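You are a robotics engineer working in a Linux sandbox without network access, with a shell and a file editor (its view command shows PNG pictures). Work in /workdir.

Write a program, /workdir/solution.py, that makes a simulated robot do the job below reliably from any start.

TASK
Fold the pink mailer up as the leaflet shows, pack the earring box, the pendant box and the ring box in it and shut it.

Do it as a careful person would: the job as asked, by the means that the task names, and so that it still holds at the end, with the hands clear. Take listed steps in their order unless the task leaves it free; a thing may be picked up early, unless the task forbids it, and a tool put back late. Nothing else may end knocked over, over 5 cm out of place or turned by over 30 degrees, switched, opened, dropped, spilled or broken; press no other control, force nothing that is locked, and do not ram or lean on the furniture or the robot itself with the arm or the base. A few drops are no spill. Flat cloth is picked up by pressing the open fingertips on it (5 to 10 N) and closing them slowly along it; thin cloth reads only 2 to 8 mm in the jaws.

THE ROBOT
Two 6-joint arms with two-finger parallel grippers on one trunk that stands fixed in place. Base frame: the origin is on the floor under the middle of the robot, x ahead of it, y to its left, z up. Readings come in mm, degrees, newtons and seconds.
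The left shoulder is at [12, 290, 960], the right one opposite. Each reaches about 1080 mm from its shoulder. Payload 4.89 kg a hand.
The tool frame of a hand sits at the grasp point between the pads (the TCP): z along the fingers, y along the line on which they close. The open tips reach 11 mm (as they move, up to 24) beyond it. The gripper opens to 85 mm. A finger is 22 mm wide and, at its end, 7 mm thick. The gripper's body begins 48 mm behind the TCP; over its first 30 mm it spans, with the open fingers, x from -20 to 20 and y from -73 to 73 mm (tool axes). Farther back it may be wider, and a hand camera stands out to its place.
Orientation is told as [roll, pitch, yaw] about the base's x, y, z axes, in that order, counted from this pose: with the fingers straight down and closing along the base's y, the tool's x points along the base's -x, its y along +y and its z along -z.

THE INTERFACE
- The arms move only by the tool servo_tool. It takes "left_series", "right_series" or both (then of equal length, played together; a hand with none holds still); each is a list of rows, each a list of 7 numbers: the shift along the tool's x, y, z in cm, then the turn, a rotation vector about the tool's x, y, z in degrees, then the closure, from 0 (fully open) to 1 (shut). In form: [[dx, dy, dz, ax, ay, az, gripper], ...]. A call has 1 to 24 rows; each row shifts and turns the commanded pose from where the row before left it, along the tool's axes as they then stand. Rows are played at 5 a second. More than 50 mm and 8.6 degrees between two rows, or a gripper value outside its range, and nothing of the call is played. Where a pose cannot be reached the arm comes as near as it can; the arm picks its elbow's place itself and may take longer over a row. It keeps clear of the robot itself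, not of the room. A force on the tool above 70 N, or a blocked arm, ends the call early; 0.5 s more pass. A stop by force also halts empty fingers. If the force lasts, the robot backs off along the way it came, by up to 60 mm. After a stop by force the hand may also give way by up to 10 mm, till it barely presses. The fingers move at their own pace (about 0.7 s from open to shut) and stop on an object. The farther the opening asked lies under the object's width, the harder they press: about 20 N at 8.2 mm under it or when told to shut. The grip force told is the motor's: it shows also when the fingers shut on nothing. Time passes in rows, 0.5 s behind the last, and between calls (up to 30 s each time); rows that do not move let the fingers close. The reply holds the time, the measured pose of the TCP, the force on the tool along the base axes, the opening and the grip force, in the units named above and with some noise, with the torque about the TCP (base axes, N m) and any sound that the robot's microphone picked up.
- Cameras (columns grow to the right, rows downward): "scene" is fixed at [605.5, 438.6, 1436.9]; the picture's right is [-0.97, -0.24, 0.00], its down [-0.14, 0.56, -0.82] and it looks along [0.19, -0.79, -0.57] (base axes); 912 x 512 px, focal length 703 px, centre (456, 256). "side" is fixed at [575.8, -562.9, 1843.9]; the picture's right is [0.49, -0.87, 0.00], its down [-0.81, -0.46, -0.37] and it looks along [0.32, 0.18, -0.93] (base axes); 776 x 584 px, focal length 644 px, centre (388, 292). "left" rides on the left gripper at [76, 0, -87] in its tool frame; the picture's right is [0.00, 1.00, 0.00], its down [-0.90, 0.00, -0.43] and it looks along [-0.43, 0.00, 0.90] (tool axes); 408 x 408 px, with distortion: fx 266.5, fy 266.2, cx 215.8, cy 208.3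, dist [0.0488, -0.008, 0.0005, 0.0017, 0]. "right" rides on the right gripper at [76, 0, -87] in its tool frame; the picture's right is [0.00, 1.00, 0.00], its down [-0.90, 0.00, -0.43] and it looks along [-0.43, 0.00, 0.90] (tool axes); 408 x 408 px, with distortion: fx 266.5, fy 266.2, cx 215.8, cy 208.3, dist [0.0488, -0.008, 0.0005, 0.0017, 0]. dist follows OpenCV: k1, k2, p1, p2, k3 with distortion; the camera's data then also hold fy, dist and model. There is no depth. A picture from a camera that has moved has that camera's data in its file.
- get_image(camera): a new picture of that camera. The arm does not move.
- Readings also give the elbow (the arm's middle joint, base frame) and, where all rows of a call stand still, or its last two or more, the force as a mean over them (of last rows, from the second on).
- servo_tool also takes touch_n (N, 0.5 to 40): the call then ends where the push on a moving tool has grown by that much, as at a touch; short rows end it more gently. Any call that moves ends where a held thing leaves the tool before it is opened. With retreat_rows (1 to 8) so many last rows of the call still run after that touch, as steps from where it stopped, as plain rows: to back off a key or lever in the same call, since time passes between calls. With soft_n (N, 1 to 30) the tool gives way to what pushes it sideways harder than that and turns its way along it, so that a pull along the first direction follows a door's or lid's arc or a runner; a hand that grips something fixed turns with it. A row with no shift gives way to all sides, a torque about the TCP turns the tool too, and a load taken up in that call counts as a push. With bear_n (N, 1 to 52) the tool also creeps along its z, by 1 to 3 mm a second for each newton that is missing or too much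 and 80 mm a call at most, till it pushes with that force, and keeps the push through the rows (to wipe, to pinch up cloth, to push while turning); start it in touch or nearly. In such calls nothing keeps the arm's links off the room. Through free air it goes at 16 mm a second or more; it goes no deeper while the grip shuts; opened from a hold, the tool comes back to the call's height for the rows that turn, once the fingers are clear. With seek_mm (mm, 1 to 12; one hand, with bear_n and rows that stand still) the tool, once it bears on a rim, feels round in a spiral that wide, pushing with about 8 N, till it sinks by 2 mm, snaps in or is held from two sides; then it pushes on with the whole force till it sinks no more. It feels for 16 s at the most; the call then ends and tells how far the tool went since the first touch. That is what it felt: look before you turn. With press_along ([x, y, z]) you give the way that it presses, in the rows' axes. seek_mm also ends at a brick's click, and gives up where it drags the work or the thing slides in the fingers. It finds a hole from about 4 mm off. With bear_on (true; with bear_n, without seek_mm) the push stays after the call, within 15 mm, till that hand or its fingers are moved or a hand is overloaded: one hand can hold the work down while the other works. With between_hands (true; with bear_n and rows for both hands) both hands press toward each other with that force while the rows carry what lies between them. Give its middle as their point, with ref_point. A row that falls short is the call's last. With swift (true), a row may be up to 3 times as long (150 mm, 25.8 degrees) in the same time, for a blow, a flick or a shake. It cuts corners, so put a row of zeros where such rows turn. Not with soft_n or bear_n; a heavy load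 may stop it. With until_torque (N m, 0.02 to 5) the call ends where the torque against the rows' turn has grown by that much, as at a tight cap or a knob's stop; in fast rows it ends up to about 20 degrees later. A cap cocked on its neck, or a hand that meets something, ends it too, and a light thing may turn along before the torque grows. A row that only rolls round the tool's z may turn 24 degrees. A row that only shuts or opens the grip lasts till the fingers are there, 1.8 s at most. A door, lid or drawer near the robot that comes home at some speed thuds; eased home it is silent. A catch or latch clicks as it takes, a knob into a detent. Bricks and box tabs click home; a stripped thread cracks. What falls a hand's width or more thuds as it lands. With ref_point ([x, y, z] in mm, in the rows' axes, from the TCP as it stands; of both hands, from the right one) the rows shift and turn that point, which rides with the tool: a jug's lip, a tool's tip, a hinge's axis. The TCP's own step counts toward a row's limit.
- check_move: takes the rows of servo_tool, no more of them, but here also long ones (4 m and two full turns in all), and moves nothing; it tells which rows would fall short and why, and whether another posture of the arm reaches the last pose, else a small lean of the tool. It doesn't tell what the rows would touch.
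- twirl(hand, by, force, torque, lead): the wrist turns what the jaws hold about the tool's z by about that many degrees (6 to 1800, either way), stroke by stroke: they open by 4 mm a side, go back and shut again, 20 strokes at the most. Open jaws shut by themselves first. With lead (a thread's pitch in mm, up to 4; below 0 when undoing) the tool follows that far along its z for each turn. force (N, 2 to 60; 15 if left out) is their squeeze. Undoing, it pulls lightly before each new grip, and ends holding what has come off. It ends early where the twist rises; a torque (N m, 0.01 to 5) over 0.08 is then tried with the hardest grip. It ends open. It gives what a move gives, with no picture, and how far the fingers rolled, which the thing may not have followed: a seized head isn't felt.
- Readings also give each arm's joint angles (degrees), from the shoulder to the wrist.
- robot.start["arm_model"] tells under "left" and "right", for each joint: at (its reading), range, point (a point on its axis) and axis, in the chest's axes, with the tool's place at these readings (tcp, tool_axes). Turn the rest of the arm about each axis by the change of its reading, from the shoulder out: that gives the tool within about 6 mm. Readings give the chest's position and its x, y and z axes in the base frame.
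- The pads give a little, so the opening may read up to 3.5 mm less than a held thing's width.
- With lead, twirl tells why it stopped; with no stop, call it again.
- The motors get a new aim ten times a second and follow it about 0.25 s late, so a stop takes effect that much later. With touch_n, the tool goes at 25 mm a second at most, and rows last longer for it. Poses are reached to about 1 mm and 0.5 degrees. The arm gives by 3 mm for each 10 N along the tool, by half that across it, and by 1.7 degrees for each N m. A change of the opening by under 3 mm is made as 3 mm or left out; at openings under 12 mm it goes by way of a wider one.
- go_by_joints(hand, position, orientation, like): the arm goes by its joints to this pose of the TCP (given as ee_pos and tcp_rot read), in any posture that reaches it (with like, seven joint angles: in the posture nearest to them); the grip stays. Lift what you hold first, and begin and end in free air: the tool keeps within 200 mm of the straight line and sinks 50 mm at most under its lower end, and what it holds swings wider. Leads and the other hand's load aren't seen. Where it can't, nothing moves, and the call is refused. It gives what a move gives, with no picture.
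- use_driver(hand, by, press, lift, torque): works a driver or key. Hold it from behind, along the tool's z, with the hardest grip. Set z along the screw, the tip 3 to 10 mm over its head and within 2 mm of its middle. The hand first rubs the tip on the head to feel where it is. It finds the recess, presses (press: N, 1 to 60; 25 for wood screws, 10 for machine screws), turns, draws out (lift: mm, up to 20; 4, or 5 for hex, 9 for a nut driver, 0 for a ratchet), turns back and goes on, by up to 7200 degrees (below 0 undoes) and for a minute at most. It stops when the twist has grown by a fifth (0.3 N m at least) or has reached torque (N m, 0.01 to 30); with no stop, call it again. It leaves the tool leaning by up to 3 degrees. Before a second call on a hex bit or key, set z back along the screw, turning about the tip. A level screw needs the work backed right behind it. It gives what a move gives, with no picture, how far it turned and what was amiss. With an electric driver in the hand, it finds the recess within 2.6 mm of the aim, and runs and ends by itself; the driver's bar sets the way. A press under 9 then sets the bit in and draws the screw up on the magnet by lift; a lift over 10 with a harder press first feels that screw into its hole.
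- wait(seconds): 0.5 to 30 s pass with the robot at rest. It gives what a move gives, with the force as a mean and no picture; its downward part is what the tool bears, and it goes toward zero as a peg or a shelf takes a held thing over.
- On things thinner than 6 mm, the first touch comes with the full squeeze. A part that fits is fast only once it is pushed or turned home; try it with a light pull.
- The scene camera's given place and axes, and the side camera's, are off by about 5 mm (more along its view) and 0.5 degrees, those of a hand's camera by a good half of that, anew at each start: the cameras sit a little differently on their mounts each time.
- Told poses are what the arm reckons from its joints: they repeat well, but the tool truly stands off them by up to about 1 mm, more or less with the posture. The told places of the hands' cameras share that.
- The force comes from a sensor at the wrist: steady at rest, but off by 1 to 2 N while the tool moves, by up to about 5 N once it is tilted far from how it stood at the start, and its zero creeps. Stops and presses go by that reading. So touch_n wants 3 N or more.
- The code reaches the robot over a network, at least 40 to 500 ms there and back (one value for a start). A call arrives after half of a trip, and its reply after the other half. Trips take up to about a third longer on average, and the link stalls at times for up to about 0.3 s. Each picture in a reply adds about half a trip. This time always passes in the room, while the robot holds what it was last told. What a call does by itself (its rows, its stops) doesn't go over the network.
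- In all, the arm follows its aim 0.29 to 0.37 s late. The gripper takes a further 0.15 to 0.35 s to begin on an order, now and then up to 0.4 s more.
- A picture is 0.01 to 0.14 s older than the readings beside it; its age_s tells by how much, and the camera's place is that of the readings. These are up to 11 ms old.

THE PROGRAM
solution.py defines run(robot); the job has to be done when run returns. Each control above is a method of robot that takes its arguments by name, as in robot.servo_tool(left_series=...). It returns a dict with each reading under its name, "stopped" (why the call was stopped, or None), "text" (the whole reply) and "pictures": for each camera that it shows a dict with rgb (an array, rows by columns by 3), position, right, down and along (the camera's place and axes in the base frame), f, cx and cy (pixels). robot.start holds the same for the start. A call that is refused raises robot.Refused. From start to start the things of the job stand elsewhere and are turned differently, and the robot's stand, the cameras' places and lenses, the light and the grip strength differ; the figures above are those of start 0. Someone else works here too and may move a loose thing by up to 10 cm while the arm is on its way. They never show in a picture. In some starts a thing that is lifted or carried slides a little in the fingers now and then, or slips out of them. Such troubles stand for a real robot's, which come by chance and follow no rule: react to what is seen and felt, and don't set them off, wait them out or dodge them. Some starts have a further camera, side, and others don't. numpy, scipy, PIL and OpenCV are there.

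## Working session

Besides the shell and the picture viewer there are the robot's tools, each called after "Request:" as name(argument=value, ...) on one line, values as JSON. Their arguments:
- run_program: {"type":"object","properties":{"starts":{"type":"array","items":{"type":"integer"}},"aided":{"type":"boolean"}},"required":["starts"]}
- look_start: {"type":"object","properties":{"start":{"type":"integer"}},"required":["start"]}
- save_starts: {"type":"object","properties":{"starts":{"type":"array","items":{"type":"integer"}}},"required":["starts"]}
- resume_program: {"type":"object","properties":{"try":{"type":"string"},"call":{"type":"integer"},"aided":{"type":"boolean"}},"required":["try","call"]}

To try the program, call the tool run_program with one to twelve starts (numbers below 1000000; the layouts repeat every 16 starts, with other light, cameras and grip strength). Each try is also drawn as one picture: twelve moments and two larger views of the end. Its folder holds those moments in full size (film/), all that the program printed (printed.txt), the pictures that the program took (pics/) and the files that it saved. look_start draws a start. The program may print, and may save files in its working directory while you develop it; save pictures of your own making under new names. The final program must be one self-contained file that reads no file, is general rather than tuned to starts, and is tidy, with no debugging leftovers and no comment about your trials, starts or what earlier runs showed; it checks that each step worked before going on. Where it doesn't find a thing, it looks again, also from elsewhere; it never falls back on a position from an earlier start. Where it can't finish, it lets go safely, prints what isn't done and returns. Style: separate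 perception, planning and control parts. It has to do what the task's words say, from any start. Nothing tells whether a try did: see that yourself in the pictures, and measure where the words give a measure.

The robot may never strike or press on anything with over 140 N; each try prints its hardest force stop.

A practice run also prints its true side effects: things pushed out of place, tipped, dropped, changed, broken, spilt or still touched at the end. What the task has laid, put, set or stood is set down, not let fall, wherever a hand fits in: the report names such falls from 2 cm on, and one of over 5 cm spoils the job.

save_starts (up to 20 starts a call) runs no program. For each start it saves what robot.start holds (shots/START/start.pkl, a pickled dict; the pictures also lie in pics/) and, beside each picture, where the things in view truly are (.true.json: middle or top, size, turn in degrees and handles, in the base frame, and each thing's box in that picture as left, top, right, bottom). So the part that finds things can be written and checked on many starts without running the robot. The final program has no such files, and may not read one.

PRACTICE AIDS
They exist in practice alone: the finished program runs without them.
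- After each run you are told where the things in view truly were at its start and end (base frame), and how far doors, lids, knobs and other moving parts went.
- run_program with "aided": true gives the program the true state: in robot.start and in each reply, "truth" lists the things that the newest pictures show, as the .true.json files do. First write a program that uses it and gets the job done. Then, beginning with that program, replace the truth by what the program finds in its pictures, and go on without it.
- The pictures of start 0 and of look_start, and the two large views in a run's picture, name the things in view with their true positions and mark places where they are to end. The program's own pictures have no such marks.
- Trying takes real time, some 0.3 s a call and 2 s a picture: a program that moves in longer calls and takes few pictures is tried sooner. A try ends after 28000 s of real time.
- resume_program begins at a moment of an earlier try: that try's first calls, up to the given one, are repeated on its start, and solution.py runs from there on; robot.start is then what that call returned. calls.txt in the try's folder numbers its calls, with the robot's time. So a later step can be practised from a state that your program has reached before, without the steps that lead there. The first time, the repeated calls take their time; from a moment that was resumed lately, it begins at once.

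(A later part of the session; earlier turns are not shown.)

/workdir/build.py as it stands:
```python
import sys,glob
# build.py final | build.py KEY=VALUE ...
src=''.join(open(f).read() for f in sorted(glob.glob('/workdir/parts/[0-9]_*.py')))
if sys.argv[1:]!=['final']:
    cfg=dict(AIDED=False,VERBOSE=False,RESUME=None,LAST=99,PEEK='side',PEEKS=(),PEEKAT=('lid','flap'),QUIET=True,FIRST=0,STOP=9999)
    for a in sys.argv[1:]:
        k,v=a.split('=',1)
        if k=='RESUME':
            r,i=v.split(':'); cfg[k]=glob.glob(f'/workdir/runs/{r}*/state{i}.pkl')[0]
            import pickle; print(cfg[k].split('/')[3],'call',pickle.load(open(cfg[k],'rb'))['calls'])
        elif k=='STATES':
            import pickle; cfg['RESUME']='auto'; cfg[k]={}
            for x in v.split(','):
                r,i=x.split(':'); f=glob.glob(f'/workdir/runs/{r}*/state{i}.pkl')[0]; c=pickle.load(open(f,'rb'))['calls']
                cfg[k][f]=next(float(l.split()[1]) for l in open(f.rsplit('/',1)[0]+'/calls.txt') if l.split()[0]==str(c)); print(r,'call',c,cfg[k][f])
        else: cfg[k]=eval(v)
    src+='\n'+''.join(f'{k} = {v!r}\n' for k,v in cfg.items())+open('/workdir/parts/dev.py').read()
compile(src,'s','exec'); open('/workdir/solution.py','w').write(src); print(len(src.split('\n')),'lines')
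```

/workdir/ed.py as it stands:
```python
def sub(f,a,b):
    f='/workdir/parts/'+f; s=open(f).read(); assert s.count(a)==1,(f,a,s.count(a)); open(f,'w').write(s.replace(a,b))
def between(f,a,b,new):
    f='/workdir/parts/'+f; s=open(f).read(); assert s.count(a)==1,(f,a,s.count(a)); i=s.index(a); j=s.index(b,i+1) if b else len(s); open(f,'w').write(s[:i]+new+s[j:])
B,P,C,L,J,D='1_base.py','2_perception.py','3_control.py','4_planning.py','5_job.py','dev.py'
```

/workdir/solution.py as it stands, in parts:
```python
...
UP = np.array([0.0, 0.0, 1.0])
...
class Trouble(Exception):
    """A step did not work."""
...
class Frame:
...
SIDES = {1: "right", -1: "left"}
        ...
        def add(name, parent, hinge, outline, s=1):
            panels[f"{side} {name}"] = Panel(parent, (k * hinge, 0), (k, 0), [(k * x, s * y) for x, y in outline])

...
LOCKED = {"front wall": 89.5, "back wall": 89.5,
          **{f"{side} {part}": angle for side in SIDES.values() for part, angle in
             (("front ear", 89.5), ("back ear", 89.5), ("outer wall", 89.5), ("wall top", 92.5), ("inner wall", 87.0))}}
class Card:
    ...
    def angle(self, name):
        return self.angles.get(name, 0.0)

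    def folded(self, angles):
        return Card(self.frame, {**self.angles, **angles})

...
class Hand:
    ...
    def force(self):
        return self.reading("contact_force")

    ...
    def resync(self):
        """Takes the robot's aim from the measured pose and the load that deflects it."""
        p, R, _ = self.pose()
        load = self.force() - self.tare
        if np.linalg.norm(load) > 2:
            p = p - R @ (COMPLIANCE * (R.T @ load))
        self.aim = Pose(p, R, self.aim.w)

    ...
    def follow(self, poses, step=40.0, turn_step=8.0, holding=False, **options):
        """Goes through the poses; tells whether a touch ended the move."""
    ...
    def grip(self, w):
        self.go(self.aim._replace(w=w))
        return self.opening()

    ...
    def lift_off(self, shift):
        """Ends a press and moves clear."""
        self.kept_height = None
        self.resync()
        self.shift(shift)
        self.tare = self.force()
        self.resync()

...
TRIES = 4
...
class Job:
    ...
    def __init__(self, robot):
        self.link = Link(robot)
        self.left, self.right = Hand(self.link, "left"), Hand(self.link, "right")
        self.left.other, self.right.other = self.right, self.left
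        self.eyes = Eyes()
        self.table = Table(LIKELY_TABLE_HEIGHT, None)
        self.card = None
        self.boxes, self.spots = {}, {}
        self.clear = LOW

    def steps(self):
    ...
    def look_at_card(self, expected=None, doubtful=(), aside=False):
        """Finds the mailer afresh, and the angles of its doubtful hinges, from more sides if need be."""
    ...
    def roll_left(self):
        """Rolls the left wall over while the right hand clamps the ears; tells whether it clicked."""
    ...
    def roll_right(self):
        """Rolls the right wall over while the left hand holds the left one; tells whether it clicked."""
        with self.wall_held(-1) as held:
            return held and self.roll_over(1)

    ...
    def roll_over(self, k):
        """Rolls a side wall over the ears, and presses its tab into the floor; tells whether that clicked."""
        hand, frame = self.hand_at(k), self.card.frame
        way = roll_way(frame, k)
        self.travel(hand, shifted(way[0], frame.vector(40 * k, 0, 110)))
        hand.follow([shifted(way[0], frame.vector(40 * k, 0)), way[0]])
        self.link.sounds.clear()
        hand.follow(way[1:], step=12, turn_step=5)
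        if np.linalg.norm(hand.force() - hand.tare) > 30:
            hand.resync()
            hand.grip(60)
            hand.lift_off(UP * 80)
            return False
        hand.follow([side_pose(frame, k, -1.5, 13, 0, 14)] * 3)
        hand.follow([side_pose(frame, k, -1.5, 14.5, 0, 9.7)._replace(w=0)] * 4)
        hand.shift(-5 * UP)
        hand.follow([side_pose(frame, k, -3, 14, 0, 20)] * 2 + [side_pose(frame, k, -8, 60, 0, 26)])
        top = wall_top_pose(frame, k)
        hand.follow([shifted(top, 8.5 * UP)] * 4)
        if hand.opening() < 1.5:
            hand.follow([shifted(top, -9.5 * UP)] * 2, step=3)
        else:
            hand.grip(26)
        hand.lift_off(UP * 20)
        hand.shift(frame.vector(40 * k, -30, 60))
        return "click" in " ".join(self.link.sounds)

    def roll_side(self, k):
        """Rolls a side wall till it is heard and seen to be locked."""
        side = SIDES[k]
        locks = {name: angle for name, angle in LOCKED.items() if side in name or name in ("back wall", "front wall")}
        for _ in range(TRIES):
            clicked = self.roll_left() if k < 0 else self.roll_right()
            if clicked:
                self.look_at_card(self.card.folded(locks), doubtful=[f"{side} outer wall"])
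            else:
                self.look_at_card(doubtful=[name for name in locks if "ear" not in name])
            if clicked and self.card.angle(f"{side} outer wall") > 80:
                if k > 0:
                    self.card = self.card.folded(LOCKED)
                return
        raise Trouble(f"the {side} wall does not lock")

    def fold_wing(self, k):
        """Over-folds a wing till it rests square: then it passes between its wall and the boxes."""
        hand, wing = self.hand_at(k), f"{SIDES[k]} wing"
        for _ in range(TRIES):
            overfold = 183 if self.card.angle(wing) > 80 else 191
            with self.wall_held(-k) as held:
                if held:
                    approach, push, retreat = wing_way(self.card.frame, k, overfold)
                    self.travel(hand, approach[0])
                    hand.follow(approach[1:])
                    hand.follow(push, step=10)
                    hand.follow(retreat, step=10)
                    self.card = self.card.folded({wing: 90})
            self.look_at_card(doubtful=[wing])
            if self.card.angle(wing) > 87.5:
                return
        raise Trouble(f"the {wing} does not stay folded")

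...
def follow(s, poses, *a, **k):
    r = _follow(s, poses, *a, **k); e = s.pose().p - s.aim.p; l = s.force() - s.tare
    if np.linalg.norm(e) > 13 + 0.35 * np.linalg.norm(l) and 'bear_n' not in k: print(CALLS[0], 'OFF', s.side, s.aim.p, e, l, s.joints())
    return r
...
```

```bash
cd /workdir; python3 - <<'E'
from ed import *
sub(J,'''        self.boxes, self.spots = {}, {}
''','''        self.boxes, self.spots = {}, {}
        self.rolled_sides = set()
''')
sub(J,'''        hand.follow(way[1:], step=12, turn_step=5)
        if np.linalg.norm(hand.force() - hand.tare) > 30:
            hand.resync()
            hand.grip(60)
            hand.lift_off(UP * 80)
            return False
''','''        self.rolled_sides.add(k)
        hand.follow(way[1:], step=12, turn_step=5)
''')
between(J,'    def roll_side(self, k):','    def fold_wing(self, k):','''    def roll_side(self, k):
        """Rolls a side wall, which has to be heard and seen to lock.

        A wall that has sprung back stays bent and would jam the fingers, so only the hold for it is tried again.
        """
        side = SIDES[k]
        locks = {name: angle for name, angle in LOCKED.items() if side in name or name in ("back wall", "front wall")}
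        for _ in range(TRIES):
            if k in self.rolled_sides:
                break
            clicked = self.roll_left() if k < 0 else self.roll_right()
            if clicked:
                self.look_at_card(self.card.folded(locks), doubtful=[f"{side} outer wall"])
            else:
                self.look_at_card(doubtful=[name for name in locks if "ear" not in name])
            if clicked and self.card.angle(f"{side} outer wall") > 80:
                if k > 0:
                    self.card = self.card.folded(LOCKED)
                return
        raise Trouble(f"the {side} wall does not lock")

''')
E
python3 build.py final; grep -n TEMP solution.py; awk 'length>120' solution.py; python3 -m pyflakes solution.py 2>/dev/null; cat parts/2_perception.py
```

```text
1860 lines
# =============================================================================
# Perception
# =============================================================================

Table = namedtuple("Table", "z edge")  # height of the top, x of the front edge


class Shot:
    """A white-balanced picture of the hand's camera, with the parts that the robot hides."""

    def __init__(self, picture, robot_spheres):
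        self.told_place = np.array(picture["position"], float)
        self.told_axes = np.array([picture["right"], picture["down"], picture["along"]], float).T
        self.focal = np.array([picture["f"], picture.get("fy", picture["f"])], float)
        self.centre = np.array([picture["cx"], picture["cy"]], float)
        self.distortion = np.array(picture.get("dist", np.zeros(5)), float)
        self.mount(np.zeros(6))

        rgb = cv2.GaussianBlur(np.asarray(picture["rgb"], np.float32), (0, 0), 0.6)
        self.size = rgb.shape[1::-1]
        pixels = rgb[::3, ::3].reshape(-1, 3)
        low, high = np.percentile(pixels[:, 1], (88, 98))
        self.rgb = rgb / np.median(pixels[(pixels[:, 1] >= low) & (pixels[:, 1] <= high)], axis=0)
        self.bright = self.rgb.max(axis=2)
        self.red = (self.rgb[..., 0] - self.rgb[..., 1]) / (self.bright + 0.03)
        self.blue = (self.rgb[..., 2] - self.rgb[..., 1]) / (self.bright + 0.03)
        self.open = self._open_view(robot_spheres)

        pink = np.minimum(self.red, 0.75 * self.red + 2 * self.blue) * (self.bright > 0.1)
        clearly = pink[(pink > 0.04) & (self.open > 0)]
        level = np.clip(np.median(clearly), 0.07, 0.22) if clearly.size else 0.2
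        self.pink = np.clip(pink / level, 0, 1).astype(np.float32)

    def mount(self, error):
        """Corrects the camera's told place by a shift and a turn in its own axes."""
        self.place = self.told_place + self.told_axes @ error[:3]
        self.axes = self.told_axes @ rotation_matrix(error[3:])

    def _open_view(self, spheres):
        u, v = np.meshgrid(*(np.arange(1.5, size, 4) for size in self.size))
        rays = np.dstack([(u - self.centre[0]) / self.focal[0], (v - self.centre[1]) / self.focal[1], np.ones_like(u)])
        rays /= np.linalg.norm(rays, axis=2, keepdims=True)
        centres, radii = (spheres[:, :3] - self.place) @ self.axes, spheres[:, 3] + 2.5
        outside = np.linalg.norm(centres, axis=1) > radii + 12
        centres, radii = centres[outside], radii[outside]
        along = rays @ centres.T
        hidden = ((along > 0) & ((centres ** 2).sum(axis=1) - along ** 2 < radii ** 2)).any(axis=2)
        view = cv2.resize((~hidden).astype(np.float32), self.size, interpolation=cv2.INTER_NEAREST)
        return cv2.erode(view, np.ones((7, 7)), borderType=cv2.BORDER_CONSTANT, borderValue=0)

    def project(self, points):
        local = (np.asarray(points) - self.place) @ self.axes
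        flat = np.clip(local[..., :2] / np.maximum(local[..., 2:], 1.0), -1.5, 1.5)
        x, y = flat[..., 0], flat[..., 1]
        k1, k2, p1, p2, k3 = self.distortion
        r2 = x * x + y * y
        radial = 1 + r2 * (k1 + r2 * (k2 + r2 * k3))
        return self.centre + self.focal * np.stack([x * radial + 2 * p1 * x * y + p2 * (r2 + 2 * x * x),
                                                    y * radial + 2 * p2 * x * y + p1 * (r2 + 2 * y * y)], axis=-1)


def sample(image, pixels):
    """The image's values at pixel places of any shape; 0 outside it."""
    flat = np.asarray(pixels, np.float32).reshape(-1, 2)
    padded = np.resize(flat, (-(-len(flat) // 256) * 256 or 256, 2)).reshape(-1, 256, 2)
    values = cv2.remap(image, padded, None, cv2.INTER_LINEAR)
    return values.reshape(-1, *image.shape[2:])[:len(flat)].reshape(np.shape(pixels)[:-1] + image.shape[2:])


class Plan:
    """A level grid over the table, rows along x and columns along y."""

    def __init__(self, z, cell, xs=(420, 1240), ys=(-1000, 150)):
        self.cell, self.origin = cell, np.array([xs[0], ys[0]], float)
        x, y = np.meshgrid(np.arange(*xs, cell), np.arange(*ys, cell), indexing="ij")
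        self.points = np.dstack([x, y, np.full(x.shape, z)]).astype(float)

    def of(self, shot, image):
        """A shot's image laid on the grid, and where the shot covers the grid."""
        pixels = shot.project(self.points)
        return sample(image, pixels), sample(shot.open, pixels) > 0.9

    def at(self, image, points):
        return sample(image, ((np.asarray(points)[..., :2] - self.origin) / self.cell)[..., ::-1])


# ---- the mailer

def rim_samples(outline):
    """Points along an outline, and the outward direction at each."""
    corners = np.array(outline, float)
    after = np.roll(corners, -1, axis=0)
    sense = np.sign((corners[:, 0] * after[:, 1] - corners[:, 1] * after[:, 0]).sum())
    points, normals = [], []
    for a, b in zip(corners, after):
        count = max(1, round(np.linalg.norm(b - a) / 4))
        points += [a + (b - a) * (i + 0.5) / count for i in range(count)]
        normals += [sense * unit([b[1] - a[1], a[0] - b[0]])] * count
    return np.array(points), np.array(normals)


RIMS = {name: rim_samples(panel.outline) for name, panel in PANELS.items()}
HINGES = [name for name, panel in PANELS.items() if panel.parent]


def facing_points(card, name, shot, points):
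    """Points of a panel's outline in the base frame, on the face that the camera sees."""
    R, t = card.placed(name)
    face = THICKNESS if (shot.place - t) @ R[:, 2] > HINGE_Z else 0.0
    return np.c_[points, np.full(len(points), face)] @ R.T + t


def silhouette(card, shot):
    mask = np.zeros((2 * shot.size[1], 2 * shot.size[0]), np.uint8)
    for name, panel in PANELS.items():
        faces = [facing_points(card, name, shot, panel.outline)]
        if panel.parent:
            root = [p for p in panel.outline if abs(np.dot(np.subtract(p, panel.hinge), panel.outward)) < 0.01]
            faces.append(np.array([card.point(part, *p, z) for part in (name, panel.parent)
                                   for p in root for z in (0, THICKNESS)]))
        polygons = [np.round((2 * shot.project(face) + 0.5) * 16).astype(np.int32) for face in faces]
        for polygon in polygons[:1] + [cv2.convexHull(fold) for fold in polygons[1:]]:
            cv2.fillPoly(mask, [polygon], 1, shift=4)
    return cv2.resize(mask.astype(np.float32), shot.size, interpolation=cv2.INTER_AREA)


def outline_points(card, shot):
    """Points of the card that make its outline in a shot: places, panels, pixels and outward pixel directions."""
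    points, owners, tangents, outs = [], [], [], []
    for name, (rim, normals) in RIMS.items():
        R = card.placed(name)[0]
        points.append(facing_points(card, name, shot, rim))
        tangents.append(normals[:, ::-1] * [-1, 1] @ R[:, :2].T)
        outs.append(normals @ R[:, :2].T)
        owners += [name] * len(rim)
    points, tangents, outs = np.vstack(points), np.vstack(tangents), np.vstack(outs)
    pixels = shot.project(points)
    normals = (shot.project(points + tangents) - pixels)[:, ::-1] * [-1, 1]
    normals *= np.sign((normals * (shot.project(points + outs) - pixels)).sum(axis=1, keepdims=True))
    length = np.linalg.norm(normals, axis=1)
    normals /= np.maximum(length, 1e-6)[:, None]
    across = pixels[:, None] + normals[:, None] * np.array([-3, -1.3, 1.3, 3])[:, None]
    mask = sample(silhouette(card, shot), across)
    keep = (mask[:, :2].min(axis=1) > 0.7) & (mask[:, 2:].max(axis=1) < 0.3) & (length > 0.15) \
        & (sample(shot.open, across).min(axis=1) > 0.9)
    return points[keep], np.array(owners)[keep], pixels[keep], normals[keep]


def pink_edges(shot, pixels, normals, reach):
    """How far out along each normal the pink ends, and how clearly."""
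    offsets = np.arange(-reach - 2, reach + 2.1, 0.5)
    profile = sample(shot.pink, pixels[:, None] + normals[:, None] * offsets[:, None])
    count = len(offsets) - 8
    step = sum(profile[:, i:i + count] - profile[:, 8 - i:8 - i + count] for i in range(1, 4)) / 3
    offsets = offsets[4:-4]
    best = np.clip(np.argmax(step * (1 - 0.5 * (offsets / reach) ** 2), axis=1), 1, count - 2)
    before, peak, after = (step[np.arange(len(best)), best + i] for i in (-1, 0, 1))
    vertex = (before - after) / np.minimum(2 * (before + after - 2 * peak), -1e-6)
    return offsets[best] + 0.5 * np.clip(vertex, -1, 1), peak


def moves_with(name, hinge):
    return name is not None and (name == hinge or moves_with(PANELS[name].parent, hinge))


CARRIED = {hinge: [name for name in PANELS if moves_with(name, hinge)] for hinge in HINGES}


def outline_equations(card, shot, reach):
    """Misfits of the outline in pixels, their clearness, and their change with each unknown.

    The unknowns: x, y, z, yaw, the hinge angles, the mount's six errors, and the outline's swell.
    """
    points, owners, pixels, normals = outline_points(card, shot)
    misfit, clearness = pink_edges(shot, pixels, normals, reach)
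    slope = np.stack([((shot.project(points + 0.1 * axis) - pixels) * normals).sum(axis=1) / 0.1
                      for axis in np.eye(3)], axis=1)

    def turning(axis, pivot):
        return (slope * np.cross(axis, points - pivot)).sum(axis=1) * math.radians(1)

    columns = [*slope.T, turning(UP, card.frame.o)]
    for name in HINGES:
        parent, hinge, outward, _ = PANELS[name]
        axis = card.placed(parent)[0] @ [outward[1], -outward[0], 0]
        columns.append(turning(axis, card.point(parent, *hinge)) * np.isin(owners, CARRIED[name]))
    columns += [-slope @ axis for axis in shot.axes.T] + [-turning(axis, shot.place) for axis in shot.axes.T]
    return misfit, clearness, np.stack(columns + [np.ones(len(points))], axis=1)


def fit_outline(shots, card, mount, spreads, calibrating=False):
    """Fits the card, and when calibrating its height and the camera's mount, to the pink outlines.

    Gives the card, the mount and the share of the outline that fits.
    """
    start = np.r_[card.frame.o, card.frame.yaw, [card.angle(name) for name in HINGES], mount, 0.0]
    spread = np.r_[100, 100, spreads.get("z", 1e-3), 100, [spreads[name] for name in HINGES],
                   np.array([4, 4, 4, 0.4, 0.4, 0.4]) * (1 if calibrating else 1e-4), 0.4]
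    values, share = start.copy(), 0.0
    for reach in (14, 14, 9, 9, 5, 5, 3, 3, 3):
        parts = [outline_equations(card, shot, reach) for shot in shots]
        misfit, clearness, J = (np.concatenate(part) for part in zip(*parts))
        if len(misfit) < 25:
            return card, mount, 0.0
        misfit, step = misfit - values[-1], np.zeros(len(values))
        for scale in (0.5 * reach, 0.3 * reach, 0.2 * reach):
            weight = (clearness > 0.3) / (1 + ((misfit - J @ step) / scale) ** 2) ** 2 / (0.3 * reach) ** 2
            step = np.linalg.solve((J.T * weight) @ J + np.diag(spread ** -2.0),
                                   (J.T * weight) @ misfit + (start - values) / spread ** 2)
        values += step
        card, mount = Card(Frame(*values[:4]), zip(HINGES, values[4:-7])), values[-7:-1]
        for shot in shots:
            shot.mount(mount)
        share = float(np.mean((clearness > 0.3) & (abs(misfit - J @ step) < 1.3)))
    return card, mount, share


def agreement(card, shots):
    """Pink pixels that the card covers, less the others that it covers."""
    return sum(float((silhouette(card, shot) * (2 * shot.pink - 1) * shot.open).sum()) for shot in shots)


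def search_card(shots, card, yaws):
    """The frame, among all places and the given yaws, at which the card covers the pink best."""
    plan = Plan(card.frame.o[2] + THICKNESS, 5.0)
    layers = [plan.of(shot, shot.pink) for shot in shots]
    pink = sum((2 * image - 1) * seen for image, seen in layers) / np.maximum(1, sum(seen for _, seen in layers))
    half = 52
    pink = np.pad(pink, half).astype(np.float32)
    best = (-np.inf, card.frame)
    for yaw in yaws:
        turned = card.moved(Frame(*card.frame.o, yaw))
        stamp = np.zeros((2 * half + 1, 2 * half + 1), np.float32)
        for name, panel in PANELS.items():
            corners = np.array([turned.point(name, *p) for p in panel.outline])
            rays = corners - shots[0].place
            shadow = shots[0].place + rays * (plan.points[0, 0, 2] - shots[0].place[2]) / rays[:, 2:]
            cells = (shadow - card.frame.o)[:, 1::-1] / plan.cell + half
            cv2.fillPoly(stamp, [np.round(cells * 16).astype(np.int32)], 1.0, shift=4)
        _, score, _, (column, row) = cv2.minMaxLoc(cv2.matchTemplate(pink, stamp, cv2.TM_CCORR))
        if score > best[0]:
            best = (score, Frame(*plan.points[row, column, :2], card.frame.o[2], yaw))
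    return card.moved(best[1])


# ---- the small boxes

def box_colours(shot, name, shaded=False):
    """Where a shot shows the colour that marks the box, and where the colour of its top.

    In the mailer's shade, white turns pinkish.
    """
    if name == "pendant box":
        mark = top = (shot.red < -0.12) & (shot.blue < -0.09) & (shot.blue < 0.45 * shot.red)
    elif name == "ring box":
        mark = top = (shot.blue > 0.2) & (shot.red < -0.03) & (shot.blue > -1.3 * shot.red)
    else:
        reddest, darkest = (0.17, 0.45) if shaded else (0.08, 0.62)
        top = (shot.red > -0.07) & (shot.red < reddest) & (abs(shot.blue + 0.055) < 0.145) & (shot.bright > darkest)
        mark = (shot.red > 0.15) & (shot.blue > -0.07) & (shot.bright > 0.4)
    return tuple((mask & (shot.bright > 0.15)).astype(np.float32) for mask in (mark, top))


def placed_points(poses, z, points):
    """Points of a box for each of the poses (x, y, yaw)."""
    c, s = np.cos(np.radians(poses[:, 2:])), np.sin(np.radians(poses[:, 2:]))
    x, y, height = np.transpose(points)
    return np.dstack([poses[:, :1] + c * x - s * y, poses[:, 1:2] + s * x + c * y, z + height + 0 * c])


def box_scores(shot, name, poses, z, colours, width):
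    """How well the box's top, at each pose, has the right colour and a sharp rim all round."""
    half_x, half_y, height = np.array(BOXES[name]) * [0.5, 0.5, 1]
    rim, normals = rim_samples([(-half_x, -half_y), (half_x, -half_y), (half_x, half_y), (-half_x, half_y)])
    inner, outer, band = (shot.project(placed_points(poses, z, np.c_[rim + normals * d, np.full(len(rim), height)]))
                          for d in (-width, width, -3.5))
    inside, seen = sample(shot.rgb, inner), sample(shot.open, outer)
    if name == "earring box":
        step = (inside - sample(shot.rgb, outer))[..., 1]
    else:
        step = np.linalg.norm(inside - sample(shot.rgb, outer), axis=2)
    edge = np.tanh(step / 0.25) * seen
    return edge.mean(axis=1) * (0.2 + 0.8 * sample(colours[1], band).mean(axis=1))


def fit_box(shot, name, middle, z, colours):
    """The best pose of the box near a place, and its score."""
    pixel = np.linalg.norm(np.r_[middle, z] - shot.place) / shot.focal[0]
    best, score = np.array([*middle, 0.0]), 0.0
    for shift, spin, width in ((np.arange(-12, 13, 3), np.arange(0, 180, 7.5), 2.2),
                               (np.arange(-3, 3.1, 1), np.arange(-6, 6.1, 2), 1.4),
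                               (np.arange(-1, 1.1, 0.25), np.arange(-2, 2.1, 0.5), 1.0)):
        poses = best + np.array(np.meshgrid(shift, shift, spin)).reshape(3, -1).T
        scores = box_scores(shot, name, poses, z, colours, max(width, 1.1 * pixel))
        best, score = poses[scores.argmax()], float(scores.max())
    return Frame(*best[:2], z, best[2]), score


def search_box(shot, name, z, mailer=None):
    """Tries the box on the patches of its marking colour, anywhere or in the mailer; gives a pose and its score."""
    size, colours = BOXES[name], box_colours(shot, name, shaded=mailer is not None)
    plan = Plan(z + size[2], 2.0)
    mark, seen = plan.of(shot, colours[0])
    span = 7 if name == "earring box" else int(min(size[:2]) / plan.cell)
    cover = cv2.GaussianBlur(cv2.blur(mark * seen, (span, span)), (0, 0), span / 5)
    if name == "earring box":
        top = plan.of(shot, colours[1])[0]
        around = (cv2.blur(top, (19, 19)) * 19 ** 2 - cv2.blur(top, (11, 11)) * 11 ** 2) / (19 ** 2 - 11 ** 2)
        cover *= around > 0.6
    if mailer is not None:
        cover *= within_walls(mailer, plan.points)
    found = (None, 0.0)
    for _ in range(12):
        _, peak, _, (column, row) = cv2.minMaxLoc(cover)
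        if peak < 0.2 or found[1] > 0.6:
            break
        cv2.circle(cover, (column, row), 15, 0, -1)
        found = max(found, fit_box(shot, name, plan.points[row, column, :2], z, colours), key=lambda fit: fit[1])
    return found


# ---- the table

def front_edge(shots, z):
    """Where the bright table top begins, seen from the robot."""
    plan = Plan(z, 1.0, xs=(400, 850), ys=(-800, -200))
    rises = np.zeros(len(plan.points) - 6)
    for shot in shots:
        light, seen = plan.of(shot, np.clip(shot.rgb.min(axis=2), 0.5, 0.9))
        rises += ((light[6:] - light[:-6]) * (seen[6:] & seen[:-6])).sum(axis=1)
    near_top = np.flatnonzero(rises > 0.9 * rises.max())
    return float(plan.points[3:, 0, 0][near_top].mean())


def clutter_map(shot, boxes, name):
    """A plan round the named box, and how much each of its cells is taken by other things."""
    x, y, z = boxes[name].o
    plan = Plan(z, 2.0, xs=(x - 200, x + 200), ys=(y - 200, y + 200))
    plain = (abs(shot.red) < 0.08) & (abs(shot.blue) < 0.1)
    blank = (shot.pink > 0.6) & (shot.red < 0.33) & (shot.bright > 0.6)
    taken = np.where(blank | (plain & (shot.bright > 0.45)), 0.0, np.where(plain, 0.3, 1.0))
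    taken, seen = plan.of(shot, taken.astype(np.float32))
    taken[~seen] = 0.3

    def under(points, which):
        return (abs(boxes[which].local(points)[..., :2]) < np.array(BOXES[which][:2]) / 2 + 2).all(axis=2)

    lifted = plan.points + (shot.place - plan.points) * BOXES[name][2] / (shot.place[2] - z)
    taken[under(lifted, name) | under(plan.points, name)] = 0.0
    for other in boxes.keys() - {name}:
        taken[under(plan.points, other)] = 1.0
    return plan, taken


class Eyes:
    """Finds the things in shots of the right hand's camera, whose mount it calibrates on the flat blank."""

    def __init__(self):
        self.mount = np.zeros(6)

    def shot(self, picture, robot_spheres):
        shot = Shot(picture, robot_spheres)
        shot.mount(self.mount)
        return shot

    def find_blank(self, shots, z):
        """The flat blank anywhere on a table of about this height, or None."""
        spreads = dict.fromkeys(HINGES, 0.3)
        card = search_card(shots, Card(Frame(800, -400, z, 0)), range(0, 360, 4))
        card, _, share = fit_outline(shots, card, self.mount, {**spreads, "z": 30})
        return card if share > 0.4 else None

    def calibrate(self, shots, card):
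        """Calibrates on shots of the flat blank from several sides; gives the blank, or None."""
        card, mount, share = fit_outline(shots, card, self.mount, dict.fromkeys(HINGES, 0.3), calibrating=True)
        if share > 0.8:
            self.mount = mount
        for shot in shots:
            shot.mount(self.mount)
        return card if share > 0.8 else None

    def fit_card(self, shots, guess, doubtful=()):
        """The mailer, near the guess or elsewhere, with the doubtful hinges at any angle; or None."""
        spreads = {name: 20 if name in doubtful else 0.5 if guess.angle(name) in (0, LOCKED.get(name)) else 3
                   for name in HINGES}
        card, _, share = fit_outline(shots, guess, self.mount, spreads)
        if share < 0.8:
            flat = guess.angle("back wall") < 20
            yaws = guess.frame.yaw + (np.arange(0, 360, 4) if flat else np.arange(-60, 61, 4))
            found = search_card(shots, search_card(shots, guess, yaws), yaws)
            other, _, other_share = fit_outline(shots, found, self.mount, spreads)
            if other_share > share:
                card, share = other, other_share
        changed = {}
        for name in doubtful:
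            scores = {angle: agreement(card.folded({name: angle}), shots) for angle in range(0, 91, 10)}
            angle = max(scores, key=scores.get)
            if scores[angle] > agreement(card, shots) + 60:
                changed[name] = angle
        if changed:
            card, _, share = fit_outline(shots, card.folded(changed), self.mount, spreads)
        if share < 0.62:
            return None
        return guess.moved(card.frame).folded({name: card.angle(name) for name in doubtful})

    def find_box(self, shots, name, z, mailer=None):
        """A box standing at height z, anywhere or in the mailer with that frame; or None."""
        box, score = max((search_box(shot, name, z, mailer) for shot in shots), key=lambda fit: fit[1])
        return box if score > 0.45 else None
```

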